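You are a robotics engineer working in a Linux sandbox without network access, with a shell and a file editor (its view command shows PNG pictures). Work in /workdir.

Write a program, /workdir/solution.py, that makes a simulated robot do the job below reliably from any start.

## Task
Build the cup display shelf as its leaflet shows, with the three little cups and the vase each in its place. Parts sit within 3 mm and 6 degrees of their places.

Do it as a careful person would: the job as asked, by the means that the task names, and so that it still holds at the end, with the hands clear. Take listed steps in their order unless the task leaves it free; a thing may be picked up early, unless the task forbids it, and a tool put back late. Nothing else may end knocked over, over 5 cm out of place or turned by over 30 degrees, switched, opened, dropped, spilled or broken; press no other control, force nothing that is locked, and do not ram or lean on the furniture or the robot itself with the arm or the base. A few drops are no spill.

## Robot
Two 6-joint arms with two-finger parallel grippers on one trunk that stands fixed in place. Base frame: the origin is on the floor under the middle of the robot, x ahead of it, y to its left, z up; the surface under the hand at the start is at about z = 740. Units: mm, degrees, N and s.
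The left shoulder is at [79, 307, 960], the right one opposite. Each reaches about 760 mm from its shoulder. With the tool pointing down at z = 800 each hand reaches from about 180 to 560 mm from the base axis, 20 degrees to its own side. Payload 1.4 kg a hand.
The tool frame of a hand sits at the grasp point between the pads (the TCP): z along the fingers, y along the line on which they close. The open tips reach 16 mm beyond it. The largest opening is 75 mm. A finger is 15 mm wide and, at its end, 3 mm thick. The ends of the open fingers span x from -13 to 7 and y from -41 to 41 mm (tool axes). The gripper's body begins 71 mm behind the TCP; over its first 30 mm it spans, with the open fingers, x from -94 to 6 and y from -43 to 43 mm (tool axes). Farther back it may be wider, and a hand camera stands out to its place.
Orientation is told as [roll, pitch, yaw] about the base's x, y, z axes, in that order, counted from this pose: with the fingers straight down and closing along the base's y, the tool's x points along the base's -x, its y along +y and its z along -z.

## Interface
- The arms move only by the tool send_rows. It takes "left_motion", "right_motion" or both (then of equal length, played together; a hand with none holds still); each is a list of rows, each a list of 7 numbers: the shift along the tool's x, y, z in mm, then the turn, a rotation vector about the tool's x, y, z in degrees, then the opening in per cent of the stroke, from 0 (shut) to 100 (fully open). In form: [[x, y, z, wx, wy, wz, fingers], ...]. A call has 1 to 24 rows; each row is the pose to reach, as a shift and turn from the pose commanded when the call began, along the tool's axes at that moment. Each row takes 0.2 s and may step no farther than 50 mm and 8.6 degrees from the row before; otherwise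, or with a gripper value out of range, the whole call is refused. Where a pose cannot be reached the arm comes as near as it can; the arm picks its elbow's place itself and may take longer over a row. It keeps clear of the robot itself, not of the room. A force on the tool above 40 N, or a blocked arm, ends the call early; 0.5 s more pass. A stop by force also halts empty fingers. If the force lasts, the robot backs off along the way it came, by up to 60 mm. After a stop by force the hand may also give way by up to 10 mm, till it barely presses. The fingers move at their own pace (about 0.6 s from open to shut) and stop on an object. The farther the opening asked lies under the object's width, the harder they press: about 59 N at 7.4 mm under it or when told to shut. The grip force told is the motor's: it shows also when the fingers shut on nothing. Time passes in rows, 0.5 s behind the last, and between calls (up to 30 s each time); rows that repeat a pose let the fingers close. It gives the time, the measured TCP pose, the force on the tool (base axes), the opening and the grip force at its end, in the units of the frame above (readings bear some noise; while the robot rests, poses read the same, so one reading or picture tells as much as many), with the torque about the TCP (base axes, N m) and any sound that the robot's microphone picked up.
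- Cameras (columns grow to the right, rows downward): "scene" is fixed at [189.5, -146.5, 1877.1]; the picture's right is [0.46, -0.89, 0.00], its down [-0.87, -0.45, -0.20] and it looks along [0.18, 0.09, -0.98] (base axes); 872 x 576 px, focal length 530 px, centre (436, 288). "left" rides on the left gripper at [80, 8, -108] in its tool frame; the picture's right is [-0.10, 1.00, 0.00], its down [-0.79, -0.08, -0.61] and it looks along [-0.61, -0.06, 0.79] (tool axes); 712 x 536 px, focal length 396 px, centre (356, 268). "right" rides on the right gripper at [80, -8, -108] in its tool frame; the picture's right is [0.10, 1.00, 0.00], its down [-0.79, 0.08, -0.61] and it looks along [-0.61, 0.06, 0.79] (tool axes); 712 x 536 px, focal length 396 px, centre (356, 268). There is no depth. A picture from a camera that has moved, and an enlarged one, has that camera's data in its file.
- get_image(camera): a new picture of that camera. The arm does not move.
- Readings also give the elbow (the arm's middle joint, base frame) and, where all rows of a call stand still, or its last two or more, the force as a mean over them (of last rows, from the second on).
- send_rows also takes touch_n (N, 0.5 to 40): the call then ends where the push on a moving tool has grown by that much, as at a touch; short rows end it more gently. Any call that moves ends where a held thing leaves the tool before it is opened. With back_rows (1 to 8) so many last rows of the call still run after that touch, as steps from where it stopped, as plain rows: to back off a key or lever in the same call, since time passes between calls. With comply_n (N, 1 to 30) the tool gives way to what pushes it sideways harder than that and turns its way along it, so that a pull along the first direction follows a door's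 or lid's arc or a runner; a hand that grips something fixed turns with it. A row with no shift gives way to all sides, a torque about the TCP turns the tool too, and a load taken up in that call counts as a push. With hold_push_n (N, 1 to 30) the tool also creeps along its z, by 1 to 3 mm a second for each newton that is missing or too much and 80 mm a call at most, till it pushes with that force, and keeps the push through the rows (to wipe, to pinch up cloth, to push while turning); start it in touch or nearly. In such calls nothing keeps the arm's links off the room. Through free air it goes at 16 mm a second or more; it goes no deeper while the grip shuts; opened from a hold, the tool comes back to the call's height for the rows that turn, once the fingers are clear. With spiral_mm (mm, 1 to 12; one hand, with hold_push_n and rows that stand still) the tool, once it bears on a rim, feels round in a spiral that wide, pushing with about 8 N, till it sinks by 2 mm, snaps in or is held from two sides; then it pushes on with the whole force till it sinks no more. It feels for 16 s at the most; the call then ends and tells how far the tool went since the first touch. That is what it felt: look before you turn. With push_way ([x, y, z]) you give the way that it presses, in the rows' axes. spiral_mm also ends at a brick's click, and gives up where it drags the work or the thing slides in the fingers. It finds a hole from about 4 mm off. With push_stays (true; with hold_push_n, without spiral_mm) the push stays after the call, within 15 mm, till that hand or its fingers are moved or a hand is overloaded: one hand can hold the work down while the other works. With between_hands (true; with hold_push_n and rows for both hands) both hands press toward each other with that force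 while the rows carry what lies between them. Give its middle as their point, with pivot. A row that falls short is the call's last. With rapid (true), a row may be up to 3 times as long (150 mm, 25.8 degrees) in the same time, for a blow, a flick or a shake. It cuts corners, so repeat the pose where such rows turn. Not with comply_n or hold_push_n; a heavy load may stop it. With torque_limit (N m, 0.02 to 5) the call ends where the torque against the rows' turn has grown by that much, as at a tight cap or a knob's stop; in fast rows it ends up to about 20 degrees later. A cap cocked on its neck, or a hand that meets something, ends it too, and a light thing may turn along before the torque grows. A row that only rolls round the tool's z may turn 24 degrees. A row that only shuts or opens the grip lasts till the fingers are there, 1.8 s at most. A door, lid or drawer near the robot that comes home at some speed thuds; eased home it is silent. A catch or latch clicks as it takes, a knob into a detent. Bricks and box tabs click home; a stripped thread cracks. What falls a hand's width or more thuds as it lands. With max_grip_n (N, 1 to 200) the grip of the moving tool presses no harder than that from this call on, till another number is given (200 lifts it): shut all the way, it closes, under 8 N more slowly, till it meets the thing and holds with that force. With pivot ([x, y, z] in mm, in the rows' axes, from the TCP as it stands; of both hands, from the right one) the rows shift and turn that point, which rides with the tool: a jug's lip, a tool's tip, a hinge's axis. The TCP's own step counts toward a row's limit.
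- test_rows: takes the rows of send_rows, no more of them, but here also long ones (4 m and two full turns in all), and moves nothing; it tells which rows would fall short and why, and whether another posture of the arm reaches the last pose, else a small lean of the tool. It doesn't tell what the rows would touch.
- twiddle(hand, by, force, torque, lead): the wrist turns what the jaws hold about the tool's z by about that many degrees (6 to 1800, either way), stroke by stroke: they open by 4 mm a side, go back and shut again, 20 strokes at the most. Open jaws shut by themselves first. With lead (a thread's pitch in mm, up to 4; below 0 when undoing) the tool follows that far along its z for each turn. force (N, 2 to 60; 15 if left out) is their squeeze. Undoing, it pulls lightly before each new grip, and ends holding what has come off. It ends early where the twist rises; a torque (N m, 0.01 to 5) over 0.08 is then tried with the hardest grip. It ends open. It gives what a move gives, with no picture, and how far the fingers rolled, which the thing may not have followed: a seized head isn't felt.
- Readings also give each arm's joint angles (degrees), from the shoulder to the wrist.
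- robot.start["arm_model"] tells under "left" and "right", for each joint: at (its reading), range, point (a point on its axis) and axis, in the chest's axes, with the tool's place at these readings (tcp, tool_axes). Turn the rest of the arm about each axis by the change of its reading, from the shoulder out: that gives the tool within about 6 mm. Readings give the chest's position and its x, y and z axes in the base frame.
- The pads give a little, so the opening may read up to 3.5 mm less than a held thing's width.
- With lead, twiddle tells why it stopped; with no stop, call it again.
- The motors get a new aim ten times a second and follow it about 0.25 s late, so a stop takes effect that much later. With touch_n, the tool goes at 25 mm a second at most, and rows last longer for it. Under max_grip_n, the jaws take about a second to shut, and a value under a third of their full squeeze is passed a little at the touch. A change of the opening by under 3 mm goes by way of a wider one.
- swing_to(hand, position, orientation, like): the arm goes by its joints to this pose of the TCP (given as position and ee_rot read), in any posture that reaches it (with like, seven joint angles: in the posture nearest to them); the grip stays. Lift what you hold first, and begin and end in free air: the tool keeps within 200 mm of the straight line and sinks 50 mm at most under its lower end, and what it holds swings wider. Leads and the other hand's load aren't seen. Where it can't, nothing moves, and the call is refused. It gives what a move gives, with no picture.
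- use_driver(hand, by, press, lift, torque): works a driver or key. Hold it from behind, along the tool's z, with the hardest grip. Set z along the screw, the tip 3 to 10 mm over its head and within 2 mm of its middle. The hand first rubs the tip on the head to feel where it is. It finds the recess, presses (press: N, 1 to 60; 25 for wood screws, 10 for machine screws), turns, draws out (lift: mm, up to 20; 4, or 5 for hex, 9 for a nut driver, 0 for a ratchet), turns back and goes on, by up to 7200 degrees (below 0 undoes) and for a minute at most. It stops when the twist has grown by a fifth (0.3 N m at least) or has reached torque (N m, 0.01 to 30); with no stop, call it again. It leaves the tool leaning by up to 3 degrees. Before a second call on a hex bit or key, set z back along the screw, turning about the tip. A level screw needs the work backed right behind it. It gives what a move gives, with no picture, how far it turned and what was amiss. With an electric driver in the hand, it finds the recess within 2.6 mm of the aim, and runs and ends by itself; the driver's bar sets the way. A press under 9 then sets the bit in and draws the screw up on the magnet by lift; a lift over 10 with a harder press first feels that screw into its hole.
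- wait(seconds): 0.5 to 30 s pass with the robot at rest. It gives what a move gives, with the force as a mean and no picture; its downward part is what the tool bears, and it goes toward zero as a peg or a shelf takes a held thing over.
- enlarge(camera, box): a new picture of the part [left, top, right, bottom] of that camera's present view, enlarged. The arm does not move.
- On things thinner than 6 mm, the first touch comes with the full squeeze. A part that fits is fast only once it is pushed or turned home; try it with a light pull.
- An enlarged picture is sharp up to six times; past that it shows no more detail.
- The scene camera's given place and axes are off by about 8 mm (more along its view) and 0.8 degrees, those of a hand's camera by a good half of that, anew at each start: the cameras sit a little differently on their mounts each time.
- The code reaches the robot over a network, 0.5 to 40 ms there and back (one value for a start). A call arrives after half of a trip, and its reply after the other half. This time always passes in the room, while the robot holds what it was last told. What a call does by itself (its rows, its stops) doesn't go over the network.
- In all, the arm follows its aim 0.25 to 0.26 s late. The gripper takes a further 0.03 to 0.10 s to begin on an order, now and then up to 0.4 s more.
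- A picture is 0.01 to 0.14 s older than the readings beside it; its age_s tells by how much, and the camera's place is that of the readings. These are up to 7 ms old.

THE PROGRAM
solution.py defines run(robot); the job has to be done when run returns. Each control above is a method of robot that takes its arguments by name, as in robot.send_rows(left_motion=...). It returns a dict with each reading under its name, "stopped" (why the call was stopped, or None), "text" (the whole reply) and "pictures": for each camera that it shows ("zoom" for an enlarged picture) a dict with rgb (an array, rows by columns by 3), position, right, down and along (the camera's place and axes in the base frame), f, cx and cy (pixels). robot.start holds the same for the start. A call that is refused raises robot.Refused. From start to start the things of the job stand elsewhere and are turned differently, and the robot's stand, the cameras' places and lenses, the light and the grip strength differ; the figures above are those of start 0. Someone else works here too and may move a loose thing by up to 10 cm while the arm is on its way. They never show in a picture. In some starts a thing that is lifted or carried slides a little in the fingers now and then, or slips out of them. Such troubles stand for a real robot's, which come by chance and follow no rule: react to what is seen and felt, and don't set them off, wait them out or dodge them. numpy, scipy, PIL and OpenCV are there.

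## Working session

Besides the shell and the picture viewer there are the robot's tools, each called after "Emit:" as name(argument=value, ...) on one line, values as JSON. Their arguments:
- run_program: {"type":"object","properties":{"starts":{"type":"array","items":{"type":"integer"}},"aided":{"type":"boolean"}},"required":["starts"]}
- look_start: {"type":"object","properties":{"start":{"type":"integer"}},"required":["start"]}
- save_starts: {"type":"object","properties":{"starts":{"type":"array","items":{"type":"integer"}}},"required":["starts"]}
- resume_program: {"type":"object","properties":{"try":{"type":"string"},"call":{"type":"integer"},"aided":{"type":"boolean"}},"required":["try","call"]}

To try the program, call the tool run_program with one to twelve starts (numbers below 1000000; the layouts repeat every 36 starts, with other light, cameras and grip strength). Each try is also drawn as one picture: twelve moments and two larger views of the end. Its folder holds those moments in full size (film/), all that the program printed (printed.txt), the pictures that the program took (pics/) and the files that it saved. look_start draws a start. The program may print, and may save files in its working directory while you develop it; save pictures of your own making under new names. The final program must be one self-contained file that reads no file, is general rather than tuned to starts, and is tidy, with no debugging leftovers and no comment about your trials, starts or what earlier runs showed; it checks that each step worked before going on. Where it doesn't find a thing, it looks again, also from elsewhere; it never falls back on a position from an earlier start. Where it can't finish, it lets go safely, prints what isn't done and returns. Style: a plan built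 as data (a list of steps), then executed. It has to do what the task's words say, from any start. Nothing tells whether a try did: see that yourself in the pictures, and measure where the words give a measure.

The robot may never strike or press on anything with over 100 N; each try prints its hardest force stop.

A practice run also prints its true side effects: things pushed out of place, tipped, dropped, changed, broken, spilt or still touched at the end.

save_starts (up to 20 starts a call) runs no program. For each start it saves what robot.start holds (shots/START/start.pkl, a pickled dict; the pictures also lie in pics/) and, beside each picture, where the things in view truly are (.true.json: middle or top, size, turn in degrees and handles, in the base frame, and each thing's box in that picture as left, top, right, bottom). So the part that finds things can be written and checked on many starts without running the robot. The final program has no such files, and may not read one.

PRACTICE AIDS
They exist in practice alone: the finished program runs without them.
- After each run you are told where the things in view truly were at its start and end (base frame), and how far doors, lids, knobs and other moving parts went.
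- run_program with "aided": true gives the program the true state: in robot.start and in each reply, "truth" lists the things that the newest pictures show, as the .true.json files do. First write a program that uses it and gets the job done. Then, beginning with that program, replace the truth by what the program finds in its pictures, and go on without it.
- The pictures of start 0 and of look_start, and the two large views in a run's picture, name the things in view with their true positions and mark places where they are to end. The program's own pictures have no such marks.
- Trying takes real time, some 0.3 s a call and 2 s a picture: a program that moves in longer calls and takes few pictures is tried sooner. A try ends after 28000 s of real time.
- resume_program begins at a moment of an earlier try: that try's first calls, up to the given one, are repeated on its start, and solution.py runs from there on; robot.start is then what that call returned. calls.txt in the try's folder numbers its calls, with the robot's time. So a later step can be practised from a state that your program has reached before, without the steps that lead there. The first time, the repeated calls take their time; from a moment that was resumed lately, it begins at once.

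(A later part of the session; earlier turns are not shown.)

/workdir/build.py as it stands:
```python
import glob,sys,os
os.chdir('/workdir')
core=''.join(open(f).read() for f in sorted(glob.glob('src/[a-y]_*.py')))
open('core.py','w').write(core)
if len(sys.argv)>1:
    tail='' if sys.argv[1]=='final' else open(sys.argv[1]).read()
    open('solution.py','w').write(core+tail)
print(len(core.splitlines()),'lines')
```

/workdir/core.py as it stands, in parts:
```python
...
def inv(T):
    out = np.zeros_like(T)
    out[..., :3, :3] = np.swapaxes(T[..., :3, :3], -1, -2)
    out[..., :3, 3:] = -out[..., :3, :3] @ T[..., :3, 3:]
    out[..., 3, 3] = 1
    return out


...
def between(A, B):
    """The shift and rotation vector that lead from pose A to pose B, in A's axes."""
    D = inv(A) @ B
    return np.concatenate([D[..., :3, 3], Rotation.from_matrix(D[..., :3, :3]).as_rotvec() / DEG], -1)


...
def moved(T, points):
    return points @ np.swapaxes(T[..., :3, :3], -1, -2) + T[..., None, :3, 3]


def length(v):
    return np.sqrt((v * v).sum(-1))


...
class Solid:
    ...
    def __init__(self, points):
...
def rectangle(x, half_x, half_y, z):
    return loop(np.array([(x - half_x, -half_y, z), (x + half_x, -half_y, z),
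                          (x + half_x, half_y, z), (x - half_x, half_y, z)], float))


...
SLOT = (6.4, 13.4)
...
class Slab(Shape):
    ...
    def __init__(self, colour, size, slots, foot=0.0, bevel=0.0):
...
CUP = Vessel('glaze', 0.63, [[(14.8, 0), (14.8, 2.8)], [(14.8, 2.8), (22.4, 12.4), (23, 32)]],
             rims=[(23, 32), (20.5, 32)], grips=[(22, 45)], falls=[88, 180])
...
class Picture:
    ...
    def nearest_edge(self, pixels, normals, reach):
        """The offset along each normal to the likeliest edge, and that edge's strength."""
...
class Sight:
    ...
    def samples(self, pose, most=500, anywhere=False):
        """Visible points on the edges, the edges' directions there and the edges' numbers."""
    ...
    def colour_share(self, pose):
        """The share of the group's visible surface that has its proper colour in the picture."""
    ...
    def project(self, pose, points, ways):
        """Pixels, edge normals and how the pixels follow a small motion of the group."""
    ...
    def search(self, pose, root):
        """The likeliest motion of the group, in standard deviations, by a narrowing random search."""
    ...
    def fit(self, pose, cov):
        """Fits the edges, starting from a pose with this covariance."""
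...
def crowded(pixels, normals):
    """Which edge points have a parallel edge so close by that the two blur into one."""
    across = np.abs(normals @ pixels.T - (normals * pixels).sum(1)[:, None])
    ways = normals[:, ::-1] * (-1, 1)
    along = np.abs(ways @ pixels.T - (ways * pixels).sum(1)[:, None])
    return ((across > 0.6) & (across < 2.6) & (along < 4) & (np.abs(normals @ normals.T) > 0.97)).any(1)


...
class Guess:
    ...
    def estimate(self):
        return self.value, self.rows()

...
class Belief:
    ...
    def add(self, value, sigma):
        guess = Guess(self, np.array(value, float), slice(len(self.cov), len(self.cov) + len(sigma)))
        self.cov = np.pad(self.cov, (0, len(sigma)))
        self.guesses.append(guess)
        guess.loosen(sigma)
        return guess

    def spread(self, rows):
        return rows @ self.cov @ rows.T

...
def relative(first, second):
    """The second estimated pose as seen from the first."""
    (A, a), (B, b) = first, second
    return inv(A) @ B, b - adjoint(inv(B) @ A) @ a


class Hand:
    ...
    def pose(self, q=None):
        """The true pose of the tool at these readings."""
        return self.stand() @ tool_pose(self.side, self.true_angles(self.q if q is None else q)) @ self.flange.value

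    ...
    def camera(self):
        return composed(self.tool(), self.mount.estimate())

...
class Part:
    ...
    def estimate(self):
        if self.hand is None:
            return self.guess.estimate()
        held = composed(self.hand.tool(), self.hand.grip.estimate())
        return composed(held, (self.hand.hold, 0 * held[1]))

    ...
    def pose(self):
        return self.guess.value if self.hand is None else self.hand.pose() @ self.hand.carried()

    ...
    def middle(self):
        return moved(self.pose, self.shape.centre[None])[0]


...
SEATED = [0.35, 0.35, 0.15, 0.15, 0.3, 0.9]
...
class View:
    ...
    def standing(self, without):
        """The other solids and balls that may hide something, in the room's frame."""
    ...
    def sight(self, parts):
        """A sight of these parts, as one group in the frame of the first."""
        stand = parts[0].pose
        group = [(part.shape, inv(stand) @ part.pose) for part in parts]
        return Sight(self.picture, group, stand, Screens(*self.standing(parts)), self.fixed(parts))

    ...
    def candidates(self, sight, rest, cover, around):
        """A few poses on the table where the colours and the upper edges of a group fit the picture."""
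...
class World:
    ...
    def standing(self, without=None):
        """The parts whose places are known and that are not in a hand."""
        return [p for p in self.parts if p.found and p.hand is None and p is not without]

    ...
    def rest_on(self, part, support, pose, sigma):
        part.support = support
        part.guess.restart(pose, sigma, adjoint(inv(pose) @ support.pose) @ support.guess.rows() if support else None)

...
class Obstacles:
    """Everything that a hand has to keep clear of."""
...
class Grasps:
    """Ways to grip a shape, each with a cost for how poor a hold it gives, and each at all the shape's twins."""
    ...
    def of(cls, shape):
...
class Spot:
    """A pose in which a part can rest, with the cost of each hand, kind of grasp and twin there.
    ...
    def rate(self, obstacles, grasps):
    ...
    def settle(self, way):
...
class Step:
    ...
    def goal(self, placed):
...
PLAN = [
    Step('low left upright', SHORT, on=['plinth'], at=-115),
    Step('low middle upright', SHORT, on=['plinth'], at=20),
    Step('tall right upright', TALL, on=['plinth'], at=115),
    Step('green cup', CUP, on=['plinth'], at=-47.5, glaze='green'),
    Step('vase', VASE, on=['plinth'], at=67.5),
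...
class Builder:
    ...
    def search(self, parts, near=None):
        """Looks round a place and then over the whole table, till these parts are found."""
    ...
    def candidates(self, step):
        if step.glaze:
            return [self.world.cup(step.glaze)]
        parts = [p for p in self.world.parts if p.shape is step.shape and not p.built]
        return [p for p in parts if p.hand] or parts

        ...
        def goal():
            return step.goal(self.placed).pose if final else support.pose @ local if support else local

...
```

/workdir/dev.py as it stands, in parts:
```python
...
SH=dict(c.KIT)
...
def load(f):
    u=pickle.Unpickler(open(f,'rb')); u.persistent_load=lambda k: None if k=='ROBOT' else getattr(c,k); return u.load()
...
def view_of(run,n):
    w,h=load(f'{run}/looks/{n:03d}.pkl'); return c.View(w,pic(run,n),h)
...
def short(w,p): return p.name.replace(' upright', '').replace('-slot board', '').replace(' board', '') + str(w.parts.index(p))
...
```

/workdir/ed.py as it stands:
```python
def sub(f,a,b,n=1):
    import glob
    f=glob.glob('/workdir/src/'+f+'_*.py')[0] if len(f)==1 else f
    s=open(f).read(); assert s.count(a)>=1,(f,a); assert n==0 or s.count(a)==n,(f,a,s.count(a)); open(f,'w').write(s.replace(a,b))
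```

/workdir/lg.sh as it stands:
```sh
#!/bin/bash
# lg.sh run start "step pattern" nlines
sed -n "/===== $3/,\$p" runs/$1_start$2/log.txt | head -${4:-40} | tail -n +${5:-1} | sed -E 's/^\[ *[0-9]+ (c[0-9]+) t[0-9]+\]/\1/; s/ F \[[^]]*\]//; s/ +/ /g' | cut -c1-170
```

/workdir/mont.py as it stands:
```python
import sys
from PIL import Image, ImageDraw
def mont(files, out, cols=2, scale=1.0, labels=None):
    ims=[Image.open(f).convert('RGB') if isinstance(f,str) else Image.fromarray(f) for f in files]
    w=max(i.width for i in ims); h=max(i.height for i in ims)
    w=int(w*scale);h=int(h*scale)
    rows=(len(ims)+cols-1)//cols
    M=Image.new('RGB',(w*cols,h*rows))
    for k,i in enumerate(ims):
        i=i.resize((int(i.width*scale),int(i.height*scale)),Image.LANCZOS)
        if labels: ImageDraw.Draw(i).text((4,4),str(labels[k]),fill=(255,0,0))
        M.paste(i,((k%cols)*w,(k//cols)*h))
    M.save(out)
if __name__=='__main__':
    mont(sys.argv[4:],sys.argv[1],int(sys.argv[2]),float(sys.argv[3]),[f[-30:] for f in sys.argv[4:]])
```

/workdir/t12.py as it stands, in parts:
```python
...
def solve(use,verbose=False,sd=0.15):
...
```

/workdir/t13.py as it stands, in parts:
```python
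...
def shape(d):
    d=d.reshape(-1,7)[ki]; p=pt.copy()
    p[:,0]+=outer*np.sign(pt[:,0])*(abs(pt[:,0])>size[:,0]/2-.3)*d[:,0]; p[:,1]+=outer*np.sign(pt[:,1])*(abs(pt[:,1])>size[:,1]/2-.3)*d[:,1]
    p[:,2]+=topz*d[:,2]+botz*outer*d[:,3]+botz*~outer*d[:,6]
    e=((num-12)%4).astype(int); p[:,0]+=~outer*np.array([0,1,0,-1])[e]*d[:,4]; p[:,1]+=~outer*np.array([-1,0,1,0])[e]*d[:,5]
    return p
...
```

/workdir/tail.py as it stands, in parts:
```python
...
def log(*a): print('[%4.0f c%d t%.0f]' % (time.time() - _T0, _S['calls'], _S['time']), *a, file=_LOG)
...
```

View /workdir/start0/pics/000_scene.png

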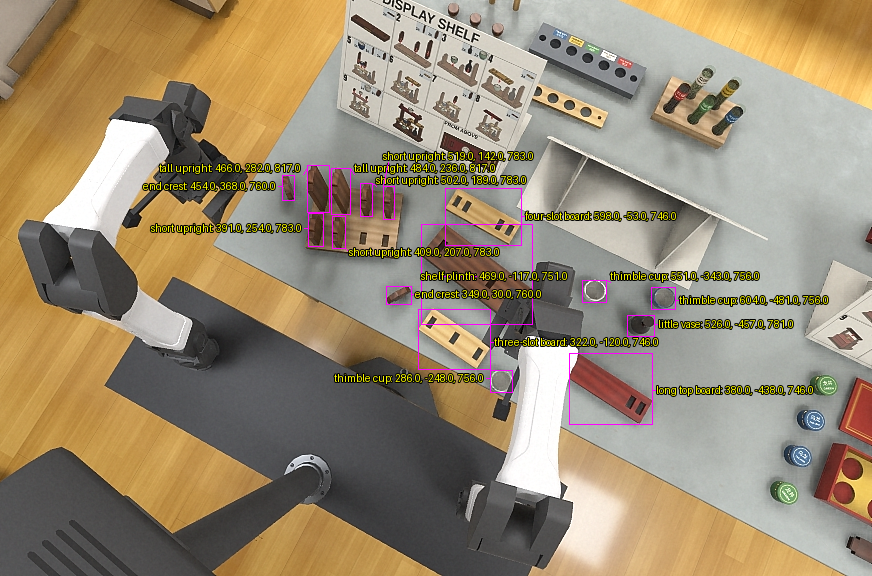

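```bash
cd /workdir && export OMP_NUM_THREADS=1 && cat > d1.py <<'E'
from dev import *
from core import *
import sys
from t17 import show
for run,snap in (('015_start4',115),('015_start7',145),('015_start5',180)):
    b,tag,st=load(f'runs/{run}/snap_{snap}.pkl'); w=b.world
    step=next(s for s in PLAN if s.name==tag); goal=step.goal(b.placed)
    for p in b.candidates(step):
        print(run,tag,short(w,p),p.found,p.pose[:3,3],'R22',p.pose[2,2],'goal',goal.pose[:3,3], 'plinth yaw',np.degrees(np.arctan2(w.plinth.pose[1,0],w.plinth.pose[0,0])))
        G=Grasps.of(p.shape); obs=[Obstacles(w,h,w.standing(p)) for h in w.hands]
        for nm,s in (('start',Spot(p.pose).rate(obs,G)),('goal',goal.rate(obs,G))):
            n=np.isfinite(s.costs).sum((1,2)); npost=np.isfinite(s.posture).sum((1,2))
            for way in np.argwhere(np.isfinite(s.costs))[:400]: s.settle(tuple(way))
            print('  ',nm,'posture',npost,'rough',n,'settled',np.isfinite(s.costs).sum((1,2)),s.costs.min())
        print('   walls',[round(x.corners[:,0].min()) for x in w.walls], 'hands',[h.q for h in w.hands])
E
python d1.py
```

```text
015_start4 green cup cup15 True [ 503.88 -476.01  740.  ] R22 0.9999999983715314 goal [471.8    4.16 761.93] plinth yaw -94.25184800469671
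   start posture [  0 130] rough [ 0 86] settled [ 0 84] 1.4471611577143582
   goal posture [112 106] rough [57 47] settled [34  0] 1.7145667990263393
   walls [790, 790, 650, 650, 650, 650, 650, 650, 640, 640, 640, 632, 670, 720] hands [array([-63.95,  46.16, -27.92, -52.  ,  43.66,  46.8 ]), array([-59.73, -10.11,   9.97, -14.89,  -0.05,  -0.28])]
015_start7 green cup cup16 True [ 594.16 -330.22  739.95] R22 0.9999999422929102 goal [412.08 -33.53 761.96] plinth yaw -87.10452887798793
   start posture [ 0 84] rough [ 0 27] settled [0 0] inf
   goal posture [126 138] rough [73 75] settled [40  0] 1.6751614870781968
   walls [790, 660, 650, 650, 660, 650, 680, 660, 660, 680, 670, 660, 627, 627] hands [array([-71.85,  57.44, -43.34, -37.26,  55.17,  67.29]), array([-59.79, -10.4 ,   9.87, -15.  ,  -0.09,  -0.3 ])]
015_start5 four-slot board four2 True [647.5   72.61 740.01] R22 0.9999999443602157 goal [489.64   9.35 817.39] plinth yaw 121.15126941646987
   start posture [14  4] rough [10  0] settled [0 0] inf
   goal posture [113  42] rough [36 14] settled [ 0 14] 2.7882167492030234
   walls [790, 790, 680, 665, 665, 665, 665, 700, 690, 690, 690, 690, 700, 710] hands [array([ 60.02, -10.41,  10.1 , -15.09,   0.13,   0.18]), array([ 37.36,  35.8 , -11.58, -53.78,  31.63,  47.  ])]
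```

```bash
cd /workdir && grep -h "REPLY" runs/015_start*/log.txt | cut -c1-420 | sed -E 's/^\[[^]]*\]//' | awk '!s[substr($0,1,90)]++' | head -12; grep -n -m1 -B3 -A3 "out of reach" runs/015_start0/log.txt | cut -c1-260; for s in 0 3 4 5 6 7; do echo $s $(ls runs/015_start$s/looks/*.png | wc -l) $(tail -1 runs/015_start$s/calls.txt | cut -c1-60); done
```

```text
 REPLY send_rows None left hand out of reach, approached as far as the arm can: row 10 (row 10: the arm would meet the robot's body; short by 6.0 mm and 0.0 degrees)
 REPLY send_rows None left hand out of reach, approached as far as the arm can: row 3 (row 3: the arm can't take that pose from this posture; short by 3.0 mm and 4.0 degrees)
 REPLY send_rows None left hand out of reach, approached as far as the arm can: row 15 (row 15: joint 4 at its end (1 is at the shoulder); short by 38.0 mm and 3.0 degrees)
 REPLY send_rows None left hand out of reach, approached as far as the arm can: row 1 (row 1: joint 4 at its end (1 is at the shoulder); short by 31.0 mm and 3.0 degrees)
305-[1172 c366 t898] look 113 left 11 good !short9(0.46 n26 s0.1 d0.1) !cup16(0.50 n20 s0.1 d0.1)
306-[1178 c367 t904]    travel l x1 way 265 err [-1.3 -0.5  1.2] 0.5deg dq [-0.01 -0.53  0.42 -0.26 -0.27  0.27] F [-5.8, 1.8, -5.1] w74.9
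307-[1180 c368 t904] look 114 left 8 good !short11(0.47 n55 s0.9 d0.0)
308:[1187 c370 t910] REPLY send_rows None left hand out of reach, approached as far as the arm can: row 10 (row 10: the arm would meet the robot's body; short by 6.0 mm and 0.0 degrees)
309-[1187 c370 t910]    travel l x2 way 322 err [ 5.1 -4.8  6.2] 1.2deg dq [-1.55  2.09 -2.02  0.37 -0.59  1.44] F [1.4, -0.8, 3.8] w74.9
310-[1188 c371 t910] look 115 left 6 good
311-[1194 c373 t917]    travel l x2 way 347 err [4.7 1.3 1. ] 0.8deg dq [ 0.22  2.03 -3.5   1.72 -0.51  0.38] F [-6.8, -0.7, -5.7] w74.9
0 148 464 1151.2 s get_image
3 256 1039 1808.0 s send_rows
4 36 117 292.1 s send_rows
5 51 182 407.4 s send_rows
6 220 744 1364.6 s send_rows
7 41 148 371.9 s send_rows
```

```bash
cd /workdir && ./lg.sh 015 6 "tall left upright" 75 | cut -c1-150
```

```text
c374 ===== tall left upright snapshot at call 374
c374 TRANSFER tall7 left w12 depth 50 tilt 20>20 [406. 303. 756.] -> [425. 84. 829.] GOAL q [ 0. 14. 28. -58. 5. 10.] [-32. 25. -6. -34. 11. 31.]
c375 travel l x1 way 253 err [ 1.3 -0.5 4.2] 0.7deg dq [-0.06 -0.52 -0.31 0.11 -0.04 0.09] w31.9
c376 look 112 left 7 good tall7(0.91 n203 s1.8 d0.2)
c377 slide l x1 way 39 err [ 1. -0.3 1.6] 0.3deg dq [-0.12 -0.08 -0.27 0.13 0.09 -0.15] w31.9
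c378 look 113 left 7 good tall7(0.90 n236 s0.9 d0.1)
c382 ease l x4 way 2 err [0.2 0.1 0.3] 0.2deg dq [-0.03 -0.02 -0.04 0.02 0.06 -0.18] w31.9
c383 slide l x1 free way 50 err [ 0.5 -0.3 0.8] 0.4deg dq [-0.15 -0.12 -0.01 -0.05 0.12 -0.26] w31.9
c383 ease l x0 free way 1 err [ 0.5 -0.3 0.8] 0.4deg dq [-0.15 -0.12 -0.01 -0.05 0.12 -0.26] w31.9
c384 jaws 0 w11.2 N 60.0
c385 slide l x1 free way 13 err [-0. -0.1 1.3] 0.2deg dq [-0.02 0.03 -0.4 0.57 0. -0.07] w11.2
c386 slide l x1 free way 28 err [-0.7 0.2 0.6] 0.1deg dq [ 0.05 -0.1 -0.04 0.25 -0.03 -0.05] w11.2
c387 look 114 left 6 good tall7(0.95 n246 s0.6 d0.4)
c388 travel l x1 way 231 err [0.1 0.7 0.1] 0.3deg dq [ 0.19 0.16 -0.28 0.3 -0.32 -0.24] w11.2
c389 look 115 left 12 good tall7(0.90 n242 s1.6 d0.5)
c390 slide l x1 way 26 err [-0.1 -0.6 -1.1] 0.2deg dq [-0.04 0.22 -0.1 0.05 -0.05 0.22] w11.2
c394 ease l x5 way 26 err [-0.3 -0.6 -1.2] 0.2deg dq [-0.06 0.19 -0.03 0.02 -0.06 0.13] w11.2
c395 look 116 left 12 good tall7(0.94 n245 s0.9 d0.3)
c396 slide l x1 free way 9 err [-0.5 -0.3 -1.4] 0.4deg dq [-0.12 0.11 0.13 -0.1 0.06 -0.21] w11.2
c397 slide l x1 free way 6 err [-0.2 -0. 2.4] 0.3deg dq [-0.05 -0.01 -0.55 0.64 0.05 -0.2 ] w11.2
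c398 look 117 left 11 good tall7(0.92 n241 s0.7 d0.6) !short9(0.82 n82 s0.6 d0.0) !cup16(0.79 n38 s1.3 d0.0)
c399 jaws 32 w32.2 N 0.1
c400 slide l x1 free way 85 err [-0.5 -1.6 2.8] 0.4deg dq [-0.12 -0.07 -0.53 0.33 -0.19 0.26] w32.2
c401 look 118 left 11 good !vase5(0.85 n79 s0.8 d0.1) tall7(0.89 n218 s1.3 d0.4)
c401 ===== second middle upright snapshot at call 401
c401 TRANSFER short10 left w56 depth 35 tilt 20>20 [416. 254. 756.] -> [426. -1. 829.] GOAL q [ -3. 27. 21. -49. -18. -75.] [-37. 40. -18. -31. -15. -
c403 travel l x2 way 252 err [-0.9 0.2 -1.3] 0.2deg dq [ 0.02 -0.17 0.55 -0.5 0.05 0.11] w75.1
c404 look 119 left 10 good short10(0.95 n159 s1.5 d0.0)
c405 slide l x1 way 34 err [1.4 0.7 1.2] 0.3deg dq [ 0.09 -0.08 -0.18 0.03 0.06 -0.19] w75.1
c406 look 120 left 7 good short10(0.91 n184 s1.7 d0.0)
c408 ease l x2 way 2 err [-0.1 -0.3 -0.5] 0.3deg dq [-0.11 -0. 0.12 -0.12 0.11 -0.18] w75.1
c409 slide l x1 free way 34 err [ 0.8 -0.9 0.7] 0.2deg dq [-0.09 -0.06 -0.08 -0.08 -0.08 0.24] w75.1
c409 ease l x0 free way 1 err [ 0.8 -0.9 0.7] 0.2deg dq [-0.09 -0.06 -0.08 -0.08 -0.08 0.24] w75.1
c410 jaws 0 w55.1 N 59.6
c411 slide l x1 free way 13 err [1.3 0.5 1.8] 0.1deg dq [ 0.12 0.03 -0.52 0.51 -0.06 -0.06] w55.1
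c412 slide l x1 free way 27 err [0.7 0.3 0.5] 0.1deg dq [ 0.07 0.18 -0.39 0.33 -0.04 -0.05] w55.1
c413 look 121 left 7 good short10(0.93 n202 s0.3 d0.6)
c415 travel l x2 way 265 err [-0.9 -0.3 -0.2] 0.2deg dq [-0.09 -0.36 0.66 -0.48 0.01 0.08] w55.1
c416 look 122 left 5 good short10(0.89 n133 s0.5 d0.5)
c417 slide l x1 way 26 err [ 1.1 -0.3 0.7] 0.2deg dq [ 0.05 0.12 -0.34 0.07 0.02 0.16] w55.1
c421 ease l x5 way 26 err [ 0.2 -0.2 0.2] 0.2deg dq [ 0. 0.02 -0.08 -0.01 0.01 0.18] w55.1
c422 look 123 left 1 good
c423 slide l x1 free way 11 err [ 0.4 -0.5 -0.5] 0.2deg dq [-0.03 0.04 0.06 -0.24 0.05 0.13] w55.1
c424 slide l x1 free way 7 err [ 0.4 -0.5 2.7] 0.2deg dq [ 0. 0.02 -0.64 0.56 -0.03 0.15] w55.1
c425 look 124 left 1 good
c426 jaws 75 w75.1 N 0.1
c427 slide l x1 free way 70 err [ 0.1 0.8 -0.3] 0.3deg dq [ 0.04 0.27 -0.41 0.48 0.1 -0.22] w75.1
c428 look 125 left 6 good !vase5(0.77 n26 s0.4 d0.1) short10(0.91 n68 s2.0 d0.6)
c428 ===== three-slot board snapshot at call 428
c428 TRANSFER three3 right w56 depth 20 tilt 40>40 [ 550. -272. 740.] -> [427. -62. 884.] GOAL q [-13. 54. -10. -45. 40. 86.] [ 16. 22. 9. -43. 39. 69
c430 travel l x2 way 543 err [-0.1 -0.2 2.5] 0.4deg dq [ 0. -0.29 -0.3 0.19 -0.07 -0.1 ] w75.1
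c432 travel r x2 way 435 err [ 2.5 -1.8 1.1] 0.5deg dq [-0.06 0.11 -0.53 -0.04 -0.2 -0.04] w74.9
c433 look 126 right 5 good three3(0.98 n205 s1.1 d0.0)
c434 slide r x1 way 36 err [-0.4 0.4 0.4] 0.4deg dq [ 0. -0.15 0.21 -0.15 0.1 -0.44] w74.9
c435 look 127 right 5 good three3(0.96 n224 s1.9 d0.0)
c436 ease r x1 way 1 err [0.7 0.1 1. ] 0.4deg dq [-0. -0.26 0.27 -0.47 0.1 -0.5 ] w74.9
c437 slide r x1 free way 21 err [0.5 0.5 0.5] 0.3deg dq [ 0.02 -0.09 0.09 -0.24 0.14 -0.41] w74.9
c437 ease r x0 free way 1 err [0.5 0.5 0.5] 0.3deg dq [ 0.02 -0.09 0.09 -0.24 0.14 -0.41] w74.9
c438 jaws 0 w55.3 N 59.7
c439 slide r x1 free way 13 err [-0.7 0.8 -3. ] 0.5deg dq [ 0.06 0.57 -0.34 0.24 0.05 -0.03] w55.3
c440 slide r x1 free way 32 err [-1. 0.3 -3.6] 0.5deg dq [-0.01 0.55 -0.14 0.07 0.04 -0.04] w55.3
c441 look 128 right 5 good three3(0.94 n233 s1.6 d1.7)
c442 travel r x1 way 273 err [-0.3 -0.7 -2.7] 0.5deg dq [-0.03 0.4 -0.05 0.21 -0.14 0.24] w55.3
c443 look 129 right 7 good three3(0.92 n233 s0.4 d1.9)
c444 slide r x1 way 24 err [-0.8 -0.2 -0.5] 0.4deg dq [ 0.08 0.11 -0.13 0.33 -0.2 -0.1 ] w55.3
c446 ease r x3 way 24 err [-0.2 0.4 -0.2] 0.2deg dq [ 0.13 0.08 -0.13 0.13 -0.18 -0.11] w55.3
c447 look 130 right 6 good three3(0.94 n233 s0.3 d1.1)
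c448 slide r x1 free way 10 err [-0.1 -0.4 -1.1] 0.5deg dq [ 0. 0.37 -0.36 0.43 -0.13 -0.08] w55.3
c449 slide r x1 free way 6 err [0.2 0.3 2.4] 0.2deg dq [-0.03 -0.07 -0.45 0.54 0.14 -0.06] w55.3
c450 look 131 right 5 good three3(0.94 n233 s0.5 d0.3)
c451 jaws 75 w75.1 N 0.0
c452 slide r x1 free way 55 err [0.3 0.6 0.4] 0.3deg dq [ 0.07 0.04 -0.15 0.1 0.02 0.25] w75.1
c453 look 132 right 8 good three3(0.96 n206 s0.8 d0.2)
c453 ===== top upright snapshot at call 453
c453 TRANSFER short8 left w56 depth 35 tilt 0>0 [318. 337. 756.] -> [338. 238. 756.] station q [ 18. 13. 43. -53. 2. 83.] [-19. 20. 33. -49. 1. -59.]
```

```bash
cd /workdir && python mont.py /tmp/m.png 3 0.62 runs/015_start6/looks/{122,123,125}.jpg runs/015_start0/looks/{057,058,061}.jpg
```

```text
(no output)
```

View /tmp/m.png

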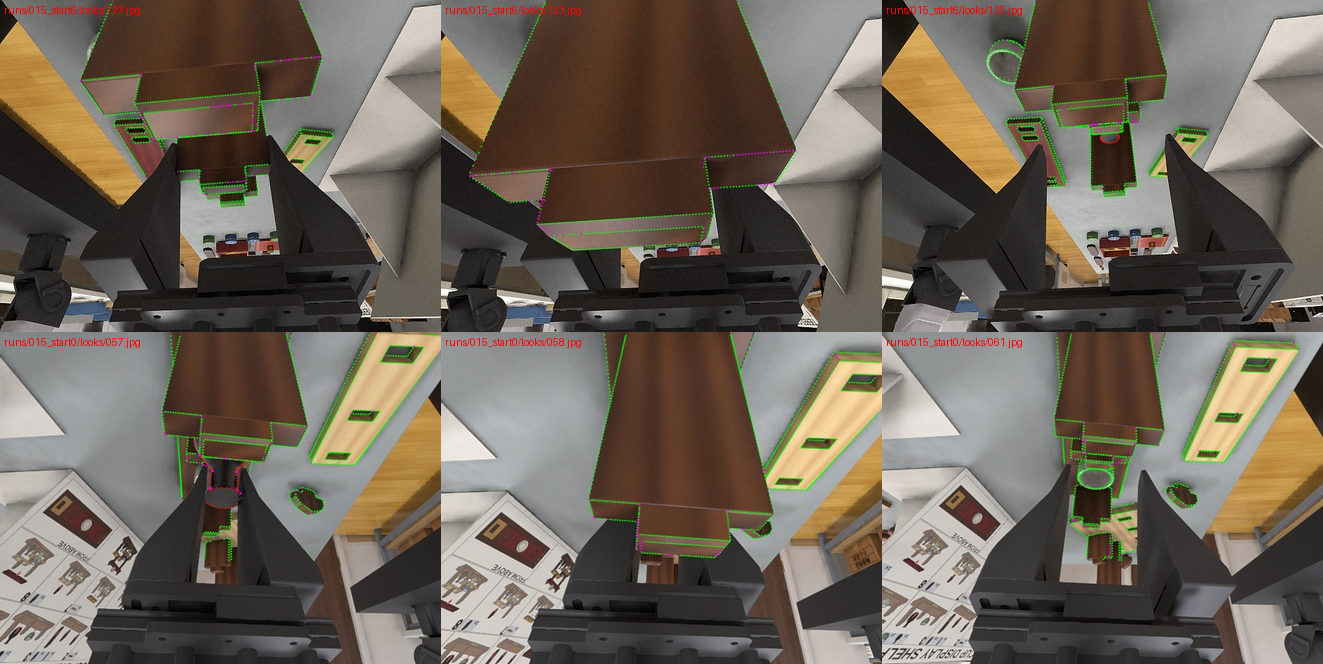

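```bash
cd /workdir && export OMP_NUM_THREADS=1 && cat > cal1.py <<'E'
"""collect residuals of close boards/uprights/plinth"""
from dev import *
from core import *
import sys
out=[]
for run,N in (('015_start6',175),('015_start3',190),('015_start5',50),('015_start0',56),('015_start7',40),('015_start4',35)):
    for n in range(10,N,2):
        v=view_of('runs/'+run,n); w=v.world
        if not v.hand: continue
        C=v.camera()[0]
        for p in w.parts:
            if not p.found or p.shape.profile is not None or length(p.middle-C[:3,3])>240: continue
            pose,rows=relative(v.camera(),p.estimate()); s=v.sight([p])
            if len(s.samples(pose)[0])<130: continue
            f=s.fit(pose,w.belief.spread(rows)+np.diag([.3,.3,.3,.1,.1,.1]))
            if not f or f.match<.75: continue
            pts,ways,num=s.samples(f.pose); px,nm,fo=s.project(f.pose,pts,ways); o,st=v.picture.nearest_edge(px,nm,2.5)
            out.append(dict(run=run,n=n,name=p.name,pts=pts,ways=ways,num=num,slope=np.einsum('ni,nij->nj',nm,fo),o=o,st=st,cr=crowded(px,nm),eye=inv(f.pose)[:3,3],mm=moved(f.pose,pts)[:,2]/v.picture.f,held=p.hand is not None))
pickle.dump(out,open('cal1.pkl','wb')); print(len(out))
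E
time python cal1.py && cat > cal2.py <<'E'
from dev import *
from core import *
D=pickle.load(open('cal1.pkl','rb'))
for names in (['four-slot board'],['three-slot board'],['top board'],['plinth']):
    A=0;B=0;cnt=0;keep=[]
    for d in D:
        if d['name'] not in names: continue
        sh=SH[d['name']]; P=d['pts']; hx,hy,h=sh.size/ (2,2,1); e=d['eye']
        outer=(np.abs(P[:,0])>hx-.5)|(np.abs(P[:,1])>hy-.5)
        sx=np.array(sh.slots)[np.abs(P[:,:1]-sh.slots).argmin(1)]
        ex=np.where(outer,np.abs(P[:,0])>hx-.5,np.abs(P[:,0]-sx)>6.3)*np.sign(P[:,0]-np.where(outer,0,sx)); ey=np.where(outer,np.abs(P[:,1])>hy-.5,np.abs(P[:,1])>13.3)*np.sign(P[:,1]); ez=np.where(P[:,2]>h-.3,1,np.where(P[:,2]<3.1,-1,0))*(np.abs(d['ways'][:,2])<.5)
        sg=np.where(outer,1,-1); n1=np.c_[ex*sg,ey*sg,ez]; vis=(n1*(e-P)>0).sum(1); sil=vis<2
        # inset of an edge along its diagonal
        ins=-(d['slope'][:,:3]*n1).sum(1)
        cols=[ins*(outer&sil),ins*(outer&~sil),ins*(~outer&sil),ins*(~outer&~sil),d['slope'][:,0]*ex*outer,d['slope'][:,1]*ey*outer,d['slope'][:,2]*(ez<0)*-1,d['slope'][:,0]*ex*~outer,d['slope'][:,1]*ey*~outer]
        S=np.array(cols).T; ok=(d['st']>.3)&~d['cr']; wt=ok/(1+(d['o']/1.2)**2)*d['st'].clip(0,1); wt=wt/(0.1+np.maximum(np.bincount(d['num'],wt)[d['num']]/2,1)*(.06+(.2/d['mm'])**2))
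        J=d['slope']; H=(J.T*wt)@J+np.eye(6)*1e-3; Pj=lambda x:x-J@np.linalg.solve(H,(J.T*wt)@x)
        Sr,orr=Pj(S),Pj(d['o']); A=A+(Sr.T*wt)@Sr; B=B+(Sr.T*wt)@orr; cnt+=1; keep.append((Sr,orr,ok,outer,sil,d['mm'],d['st']))
    for idx in (range(9),range(4)):
        idx=list(idx); x=np.zeros(9); x[idx]=np.linalg.solve(A[np.ix_(idx,idx)]+np.eye(len(idx))*4,B[idx])
        r=[np.concatenate([((o-S@x)*mm)[ok&(out==a)&(sil==b)] for S,o,ok,out,sil,mm,st in keep]) for a in (1,0) for b in (1,0)]
        print(names,cnt,'inset outSil outCrease slotSil slotCrease | dx dy dbottom sdx sdy',x,'rms',[round(float(np.sqrt((q**2).mean())),2) for q in r])
    print('   share sharp',[round(np.concatenate([(st>.3)[(out==a)&(sil==b)] for S,o,ok,out,sil,mm,st in keep]).mean(),2) for a in (1,0) for b in (1,0)])
E
python cal2.py
```

```text
334
['four-slot board'] 28 inset outSil outCrease slotSil slotCrease | dx dy dbottom sdx sdy [ 0.03  0.18  0.03  0.1  -0.07 -0.11 -0.11  0.   -0.07] rms [0.21, 0.18, 0.17, 0.13]
['four-slot board'] 28 inset outSil outCrease slotSil slotCrease | dx dy dbottom sdx sdy [0.08 0.2  0.04 0.11 0.   0.   0.   0.   0.  ] rms [0.21, 0.18, 0.17, 0.14]
   share sharp [np.float64(0.99), np.float64(0.98), np.float64(0.94), np.float64(1.0)]
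['three-slot board'] 23 inset outSil outCrease slotSil slotCrease | dx dy dbottom sdx sdy [ 0.06  0.07 -0.    0.02 -0.05  0.09 -0.04  0.04  0.07] rms [0.11, 0.18, 0.07, 0.11]
['three-slot board'] 23 inset outSil outCrease slotSil slotCrease | dx dy dbottom sdx sdy [0.08 0.11 0.03 0.06 0.   0.   0.   0.   0.  ] rms [0.12, 0.18, 0.07, 0.11]
   share sharp [np.float64(0.98), np.float64(0.96), np.float64(0.99), np.float64(0.98)]
['top board'] 39 inset outSil outCrease slotSil slotCrease | dx dy dbottom sdx sdy [ 0.01  0.08  0.07  0.09  0.01 -0.18 -0.14 -0.12 -0.07] rms [0.17, 0.2, 0.22, 0.2]
['top board'] 39 inset outSil outCrease slotSil slotCrease | dx dy dbottom sdx sdy [0.05 0.09 0.03 0.04 0.   0.   0.   0.   0.  ] rms [0.19, 0.2, 0.23, 0.21]
   share sharp [np.float64(0.95), np.float64(0.99), np.float64(0.9), np.float64(0.96)]
['plinth'] 39 inset outSil outCrease slotSil slotCrease | dx dy dbottom sdx sdy [-0.02  0.06 -0.05  0.19 -0.06 -0.09  0.11  0.18  0.08] rms [0.12, 0.15, 0.23, 0.17]
['plinth'] 39 inset outSil outCrease slotSil slotCrease | dx dy dbottom sdx sdy [0.01 0.09 0.06 0.37 0.   0.   0.   0.   0.  ] rms [0.13, 0.15, 0.23, 0.18]
   share sharp [np.float64(0.99), np.float64(0.99), np.float64(0.93), np.float64(0.92)]
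real	0m18.057s
user	0m17.644s
sys	0m0.284s
```

```bash
cd /workdir && export OMP_NUM_THREADS=1 && python - <<'E'
from ed import sub
sub('b','''    def __init__(self, colour, size, slots, foot=0.0, bevel=0.0):
''','''    def __init__(self, colour, size, slots, foot, bevel):
''')
sub('b','''        top, bottom = rectangle(0, x - bevel, y - bevel, h), rectangle(0, x - bevel, y - bevel, foot)
        edges = [top, bottom, np.stack([top[:, 0], bottom[:, 0]], 1)]
        edges += [rectangle(s, *SLOT, z) for s in slots for z in ([h] if foot else [h, 0])]
''','''        top, bottom = rectangle(0, x - bevel, y - bevel, h - 0.1), rectangle(0, x - bevel, y - bevel, foot)
        edges = [top, bottom, np.stack([top[:, 0], bottom[:, 0]], 1)]
        edges += [rectangle(s, *np.add(SLOT, 0.6 * bevel), z) for s in slots for z in ([h] if foot > 1 else [h, 0])]
''')
sub('b',"super().__init__(colour, (long, 56, 12), slots)","super().__init__(colour, (long, 56, 12), slots, foot=0.1, bevel=0.14)")
sub('b',"foot=3.0, bevel=0.3)","foot=3.0, bevel=0.35)")
sub('b',"(), bevel=0.1)","(), foot=0.0, bevel=0.1)")
sub('c',"model_error = 0.12 *","model_error = 0.18 *")
E
python build.py && cat > nul.py <<'E'
from dev import *
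from core import *
import re
out=[]
for run,N in (('015_start6',175),('015_start3',190),('015_start5',50),('015_start0',60),('015_start7',40),('015_start4',35)):
    steps=[];cur=None
    for l in open(f'runs/{run}/log.txt'):
        m=re.search(r'===== (.*) snapshot at call (\d+)',l)
        if m: cur=m.groups()
        m=re.search(r'\] look (\d+)',l)
        if m and cur and cur[0] not in('think','end'): steps.append((int(m.group(1)),cur))
    cache={}
    for n,(name,call) in steps[::2]:
        if n>N: break
        if call not in cache:
            b=load(f'runs/{run}/snap_{call}.pkl')[0]; cache={call:{k:b.world.parts.index(p) for k,p in b.placed.items()}}
        v=view_of('runs/'+run,n); w=v.world; placed={k:w.parts[i] for k,i in cache[call].items()}; C=v.camera()[0]
        def test(p,kind):
            pose,rows=relative(v.camera(),p.estimate()); s=v.sight([p])
            if len(s.samples(pose)[0])<18: return
            f=s.fit(pose,w.belief.spread(rows))
            if not f: return
            pts,ways,num=s.samples(f.pose); px,nm,fo=s.project(f.pose,pts,ways); o,st=v.picture.nearest_edge(px,nm,2.)
            out.append(dict(kind=kind,run=run,n=n,name=p.name,match=f.match,count=f.count,surprise=f.surprise,col=s.colour_share(f.pose),o=o,st=st,far=length(f.pose[:3,3])))
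        for p in w.parts:
            if p.found and (p.built or p.hand): test(p,'held' if p.hand else 'pos')
        k=[s.name for s in PLAN].index(name)
        for s in PLAN[k+1:]:
            if all(o in placed for o in s.on):
                p=next((p for p in w.parts if p.shape is s.shape and not p.built and not p.hand),None)
                if p is None: continue
                keep=p.guess.value,w.belief.cov.copy(),p.support
                w.rest_on(p,w.plinth,s.goal(placed).pose,[1,1,.1,.1,.1,0] if s.shape.profile is not None else SEATED); test(p,'neg')
                p.guess.value,w.belief.cov,p.support=keep
pickle.dump(out,open('nul.pkl','wb'))
E
time python nul.py; cat > nul2.py <<'E'
from dev import *
D=pickle.load(open('nul.pkl','rb'))
for name in sorted({d['name'] for d in D}):
    for kind in ('held','pos','neg'):
        for lo,hi in ((0,60),(60,999)):
            x=[d for d in D if d['name']==name and d['kind']==kind and lo<=d['count']<hi]
            if len(x)>3: print('%-17s %-4s n<%3d %3d'%(name,kind,hi,len(x)),'match',np.percentile([d['match'] for d in x],[0,3,10,50] if kind!='neg' else [50,90,97,100]),'col',np.percentile([d['col'] for d in x],[3,10,50]))
E
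python nul2.py
```

```text
1977 lines
crest             held n<999  28 match [0.75 0.76 0.77 0.81] col [0.84 0.9  1.  ]
crest             neg  n< 60   5 match [0.06 0.19 0.21 0.21] col [0.  0.  0.1]
crest             neg  n<999  12 match [0.21 0.36 0.44 0.48] col [0.   0.   0.08]
cup               held n<999  28 match [0.69 0.69 0.74 0.88] col [0.33 0.42 0.96]
cup               pos  n< 60  29 match [0.59 0.64 0.69 0.91] col [0.24 0.45 1.  ]
cup               pos  n<999  37 match [0.62 0.66 0.67 0.77] col [0.61 0.62 0.71]
cup               neg  n< 60   4 match [0.   0.16 0.21 0.23] col [0.   0.   0.11]
cup               neg  n<999  39 match [0.01 0.08 0.09 0.11] col [0. 0. 0.]
four-slot board   held n<999   6 match [0.97 0.97 0.97 0.98] col [0.94 0.94 0.96]
four-slot board   pos  n< 60   9 match [0.86 0.86 0.87 0.95] col [0.02 0.06 0.55]
four-slot board   pos  n<999  21 match [0.87 0.91 0.93 0.97] col [0.55 0.64 0.76]
four-slot board   neg  n< 60   8 match [0.16 0.27 0.28 0.29] col [0. 0. 0.]
four-slot board   neg  n<999  54 match [0.2  0.34 0.43 0.48] col [0.   0.   0.02]
short upright     held n<999  37 match [0.7  0.76 0.81 0.9 ] col [0.94 0.98 1.  ]
short upright     pos  n< 60  66 match [0.54 0.63 0.7  0.89] col [0.08 0.08 0.83]
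short upright     pos  n<999 144 match [0.63 0.7  0.76 0.85] col [0.38 0.59 0.99]
short upright     neg  n<999  21 match [0.06 0.14 0.14 0.15] col [0.06 0.08 0.53]
tall upright      held n<999  21 match [0.68 0.77 0.83 0.94] col [0.95 1.   1.  ]
tall upright      pos  n< 60  54 match [0.71 0.8  0.84 0.97] col [0.06 0.34 1.  ]
tall upright      pos  n<999  70 match [0.59 0.71 0.81 0.9 ] col [0.42 0.8  1.  ]
tall upright      neg  n< 60   5 match [0.02 0.11 0.14 0.15] col [0.04 0.05 0.21]
tall upright      neg  n<999  20 match [0.05 0.15 0.17 0.18] col [0.08 0.09 0.15]
three-slot board  held n<999   4 match [0.97 0.97 0.97 0.98] col [0.91 0.92 0.98]
three-slot board  pos  n< 60   4 match [0.85 0.86 0.88 0.97] col [0.19 0.29 0.73]
three-slot board  pos  n<999  30 match [0.86 0.94 0.96 0.98] col [0.57 0.7  0.75]
top board         held n<999   5 match [0.88 0.89 0.9  0.92] col [0.5  0.5  0.99]
top board         pos  n<999  30 match [0.85 0.85 0.86 0.91] col [0.46 0.49 0.53]
vase              held n<999  22 match [0.38 0.58 0.74 0.85] col [0.45 0.53 0.78]
vase              pos  n< 60  10 match [0.68 0.69 0.71 0.83] col [0.33 0.36 0.62]
vase              pos  n<999  14 match [0.75 0.76 0.78 0.83] col [0.38 0.43 0.62]
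vase              neg  n< 60  12 match [0.04 0.35 0.44 0.48] col [0. 0. 0.]
vase              neg  n<999  42 match [0.06 0.16 0.25 0.3 ] col [0.   0.   0.02]
real	0m27.289s
user	0m26.969s
sys	0m0.219s
```

```bash
cd /workdir && grep -n "=====" runs/015_start3/log.txt | tail -5 | cut -c1-90; ./lg.sh 015 3 "left crest" 64 | grep -v "ease\|jaws" | sed -E 's/dq \[[^]]*\]//' | cut -c1-130
```

```text
354:[1065 c382 t793] ===== top board snapshot at call 382
382:[1160 c422 t858] ===== white cup snapshot at call 422
431:[1299 c476 t955] ===== left crest snapshot at call 476
459:[1368 c507 t1007] ===== right crest snapshot at call 507
892:[2553 c1039 t1808] ===== end snapshot at call 1039
c476 ===== left crest snapshot at call 476
c476 TRANSFER crest12 left w12 depth 30 tilt 20>20 [494. 437. 751.] -> [367. 122. 963.] GOAL q [ 18. 44. 2. -67. -11. -30.] [-32. 
c478 travel l x2 way 459 err [1.5 1.7 0.5] 0.3deg  w32.5
c479 look 138 left 2 good crest12(0.81 n110 s0.8 d0.0)
c480 slide l x1 way 35 err [-0.1 3.9 1.5] 0.6deg  w32.5
c481 look 139 left 2 good crest12(0.78 n120 s1.4 d0.0)
c484 slide l x1 free way 31 err [0.5 0.1 0.6] 0.4deg  w32.5
c486 slide l x1 free way 13 err [-0.3 0.2 -1.5] 0.1deg  w11.0
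c487 slide l x1 free way 30 err [-0.1 -0. -1.4] 0.1deg  w11.0
c488 look 140 left 2 good crest12(0.89 n108 s2.2 d1.4)
c490 travel l x2 way 402 err [ 1. -1.8 1.5] 0.4deg  w11.0
c491 look 141 left 10 good crest12(0.85 n109 s0.8 d0.4)
c492 slide l x1 way 29 err [-0.3 -0.8 0.9] 0.3deg  w11.0
c497 look 142 left 10 good !vase5(0.75 n24 s0.9 d0.1) crest12(0.80 n109 s1.8 d0.4)
c498 slide l x1 free way 10 err [-1.2 0.3 2.2] 0.3deg  w11.0
c499 slide l x1 free way 10 err [-1.7 -0.6 3.8] 0.3deg  w11.0
c500 look 143 left 11 good crest12(0.80 n101 s1.4 d0.8)
c501 slide l x1 free way 7 err [-1.6 -0.3 6.7] 0.3deg  w11.0
c502 look 144 left 11 good crest12(0.80 n101 s0.9 d0.6)
c503 slide l x1 free way 10 err [-2.1 0.6 10.1] 0.7deg  w11.0
c504 look 145 left 11 good crest12(0.82 n101 s0.5 d0.8)
c506 slide l x1 free way 65 err [ 0.5 -1. 0.4] 0.3deg  w32.0
c507 look 146 left 11 good !vase5(0.68 n22 s0.9 d0.2) crest12(0.74 n104 s1.4 d0.1)
c507 ===== right crest snapshot at call 507
c507 TRANSFER crest13 left w12 depth 30 tilt 0>0 [271. 319. 751.] -> [266. -70. 751.] station q [ 16. 11. 57. -71. -1. 71.] [-64. 
c509 travel l x2 way 294 err [1.6 2.2 1.4] 0.4deg  w32.0
c510 look 147 left 2 good crest13(0.89 n116 s0.9 d0.1)
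c511 slide l x1 way 36 err [0.8 0.1 0.4] 0.4deg  w32.0
c512 look 148 left 2 good crest13(0.84 n136 s0.6 d0.0)
c514 slide l x1 free way 30 err [-0.4 0.1 0.2] 0.1deg  w32.0
c516 slide l x1 free way 13 err [2.3 0.4 0.5] 0.3deg  w11.0
c517 slide l x1 free way 29 err [0.3 0. 1.2] 0.5deg  w11.0
c518 look 149 left 2 good crest13(0.84 n100 s1.9 d0.7)
c521 travel l x3 way 383 err [-0.3 1.8 -1.9] 0.3deg  w11.0
c522 look 150 left 4 good !vase5(0.79 n61 s0.3 d0.1) crest13(0.87 n100 s0.5 d0.3)
c523 slide l x1 way 36 err [-0.2 -1.2 -0.4] 0.2deg  w11.0
c528 look 151 left 5 good crest13(0.87 n99 s0.8 d0.8)
c529 slide l x1 free way 7 err [0.4 0.2 3.2] 0.1deg  w11.0
c530 look 152 left 5 good crest13(0.87 n99 s0.6 d0.3)
c532 slide l x1 free way 65 err [ 0.2 0.2 -1.7] 0.2deg  w32.2
c533 look 153 left 6 good !vase5(0.77 n86 s1.0 d0.3) crest13(0.87 n115 s1.7 d0.9)
c533 TRANSFER crest13 right w12 depth 30 tilt 40>40 [267. -70. 752.] -> [382. -69. 963.] GOAL q [ 38. 16. 57. -103. 31. 48.] [ 43.
c535 travel l x2 way 602 err [-0.6 -0.5 0.9] 0.3deg  w32.2
c537 travel r x2 way 440 err [ 0.4 -0.2 0.9] 0.2deg  w31.7
c538 look 154 right 8 good crest13(0.94 n101 s2.8 d0.7)
c539 slide r x1 way 36 err [ 0.8 -0.4 0.5] 0.3deg  w31.7
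c540 look 155 right 8 good crest13(0.88 n113 s2.2 d0.1) !cup14(0.55 n33 s2.4 d0.2)
c542 slide r x1 free way 30 err [-0. 1. 0.6] 0.1deg  w31.7
c544 slide r x1 free way 13 err [ 1.1 0.7 -0.7] 0.2deg  w11.0
c545 slide r x1 free way 30 err [ 0. -0.2 -1. ] 0.1deg  w11.0
c546 look 156 right 10 good crest13(0.78 n109 s1.9 d1.4) !cup14(0.65 n52 s0.9 d0.3)
```

```bash
cd /workdir && ./lg.sh 015 3 "left crest" 92 65 | grep -v "ease\|jaws" | sed -E 's/dq \[[^]]*\]//' | cut -c1-130; cat > /tmp/x.py <<'E'
import sys; sys.path.insert(0,'/workdir')
from dev import *
from core import *
for n in (137,142,144,145,146,147,157,158,159,160,161,162):
    w,h=load(f'/workdir/runs/015_start3/looks/{n+1:03d}.pkl'); P=w.plinth.pose
    print(n,*[short(w,p)+str(between(P,p.pose)[[0,1,2,4]].round(1)) for p in w.parts if p.name in('top board',) or p.hand or (p.shape is CUP and p.middle[2]>950)])
E
python /tmp/x.py; python mont.py /tmp/m.png 3 0.62 runs/015_start3/looks/{142,145,146,157,158,159}.jpg
```

```text
c548 travel r x2 way 239 err [-0.1 1.8 -1.1] 0.4deg  w11.0
c549 look 157 right 5 good !top4(0.69 n387 s1.5 d0.0) crest13(0.76 n107 s1.1 d2.3)
c550 slide r x1 way 26 err [ 1.1 -0.1 -1.7] 0.2deg  w11.0
c552 look 158 right 9 good top4(0.89 n340 s1.4 d6.6) crest13(0.79 n107 s0.6 d0.5)
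c553 slide r x1 way 5 err [-1.2 1.6 1.2] 0.6deg  w11.0
c557 look 159 right 9 good crest13(0.79 n107 s0.8 d0.8)
c558 slide r x1 free way 10 err [4.3 0.9 6.7] 1.4deg  w11.0
c559 slide r x1 free way 9 err [3.9 1.9 8.4] 1.5deg  w11.0
c560 slide r x1 way 6 err [-0.6 -0.3 -1.6] 0.2deg  w11.0
c562 look 160 right 8 good !top4(0.86 n311 s3.6 d0.2) crest13(0.79 n108 s0.5 d0.7)
c563 slide r x1 free way 10 err [3.6 0.9 6.6] 1.3deg  w11.0
c564 slide r x1 free way 9 err [5.8 2.8 8.1] 2.1deg  w11.0
c565 slide r x1 way 7 err [ 0.6 -0.5 -1.1] 0.0deg  w11.0
c567 look 161 right 9 good crest13(0.81 n108 s0.3 d0.5)
c571 look 162 right 9 good crest13(0.84 n107 s0.2 d0.1)
c572 slide r x1 free way 11 err [4.9 2.6 6.8] 1.8deg  w11.0
c573 slide r x1 free way 10 err [5.1 2.2 8.1] 1.8deg  w11.0
c574 slide r x1 way 7 err [ 0.1 0.4 -1.7] 0.3deg  w11.0
c578 look 163 right 8 good crest13(0.79 n107 s0.2 d0.3)
c579 slide r x1 free way 10 err [4.2 1.7 7.1] 1.4deg  w11.0
c580 slide r x1 free way 10 err [3.8 2.6 8.3] 1.5deg  w11.0
c581 slide r x1 way 6 err [-0.4 -0.3 -0.3] 0.1deg  w11.0
137 top4[-17.5   1.  211.2  -0.1] cup16[-16.7   2.  223.2  -0.1]
142 top4[-17.4   1.1 211.2  -0.1] crest12[-112.4   -0.9  224.5   -0. ] cup16[-16.4   2.1 223.3  -0.2]
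144 top4[-17.3   1.  211.2  -0.1] crest12[-113.4   -1.1  225.1    0.3] cup16[-16.2   1.9 223.4  -0.2]
145 top4[-17.2   1.  211.2  -0.1] cup16[-16.1   1.8 223.5  -0.3]
146 top4[-17.2   0.8 211.2  -0.1] cup16[-16.2   1.7 223.5  -0.3]
147 top4[-17.2   0.8 211.2  -0.1] cup16[-16.2   1.7 223.5  -0.3]
157 top4[-17.1   0.9 211.2  -0.1] crest13[ 78.3   0.9 238.    0. ] cup16[-16.2   1.7 223.5  -0.3]
158 top4[-16.4   6.8 208.3  -0.2] crest13[ 79.    5.9 235.1  -0.3] cup16[-16.3   1.6 223.6  -0.3]
159 top4[-16.5   6.8 208.4  -0.1] crest13[ 79.4   5.9 235.4  -0.1] cup16[-16.3   1.6 223.6  -0.3]
160 top4[-16.5   6.8 208.4  -0.1] crest13[ 79.    6.1 234.9  -0.1] cup16[-16.3   1.7 223.6  -0.3]
161 top4[-16.7   7.2 208.4  -0.3] crest13[ 78.6   6.7 236.1  -0.2] cup16[-16.4   1.8 223.6  -0.3]
162 top4[-16.7   7.3 208.4  -0.2] crest13[ 78.6   7.3 235.7  -0.3] cup16[-16.4   1.8 223.6  -0.3]
```

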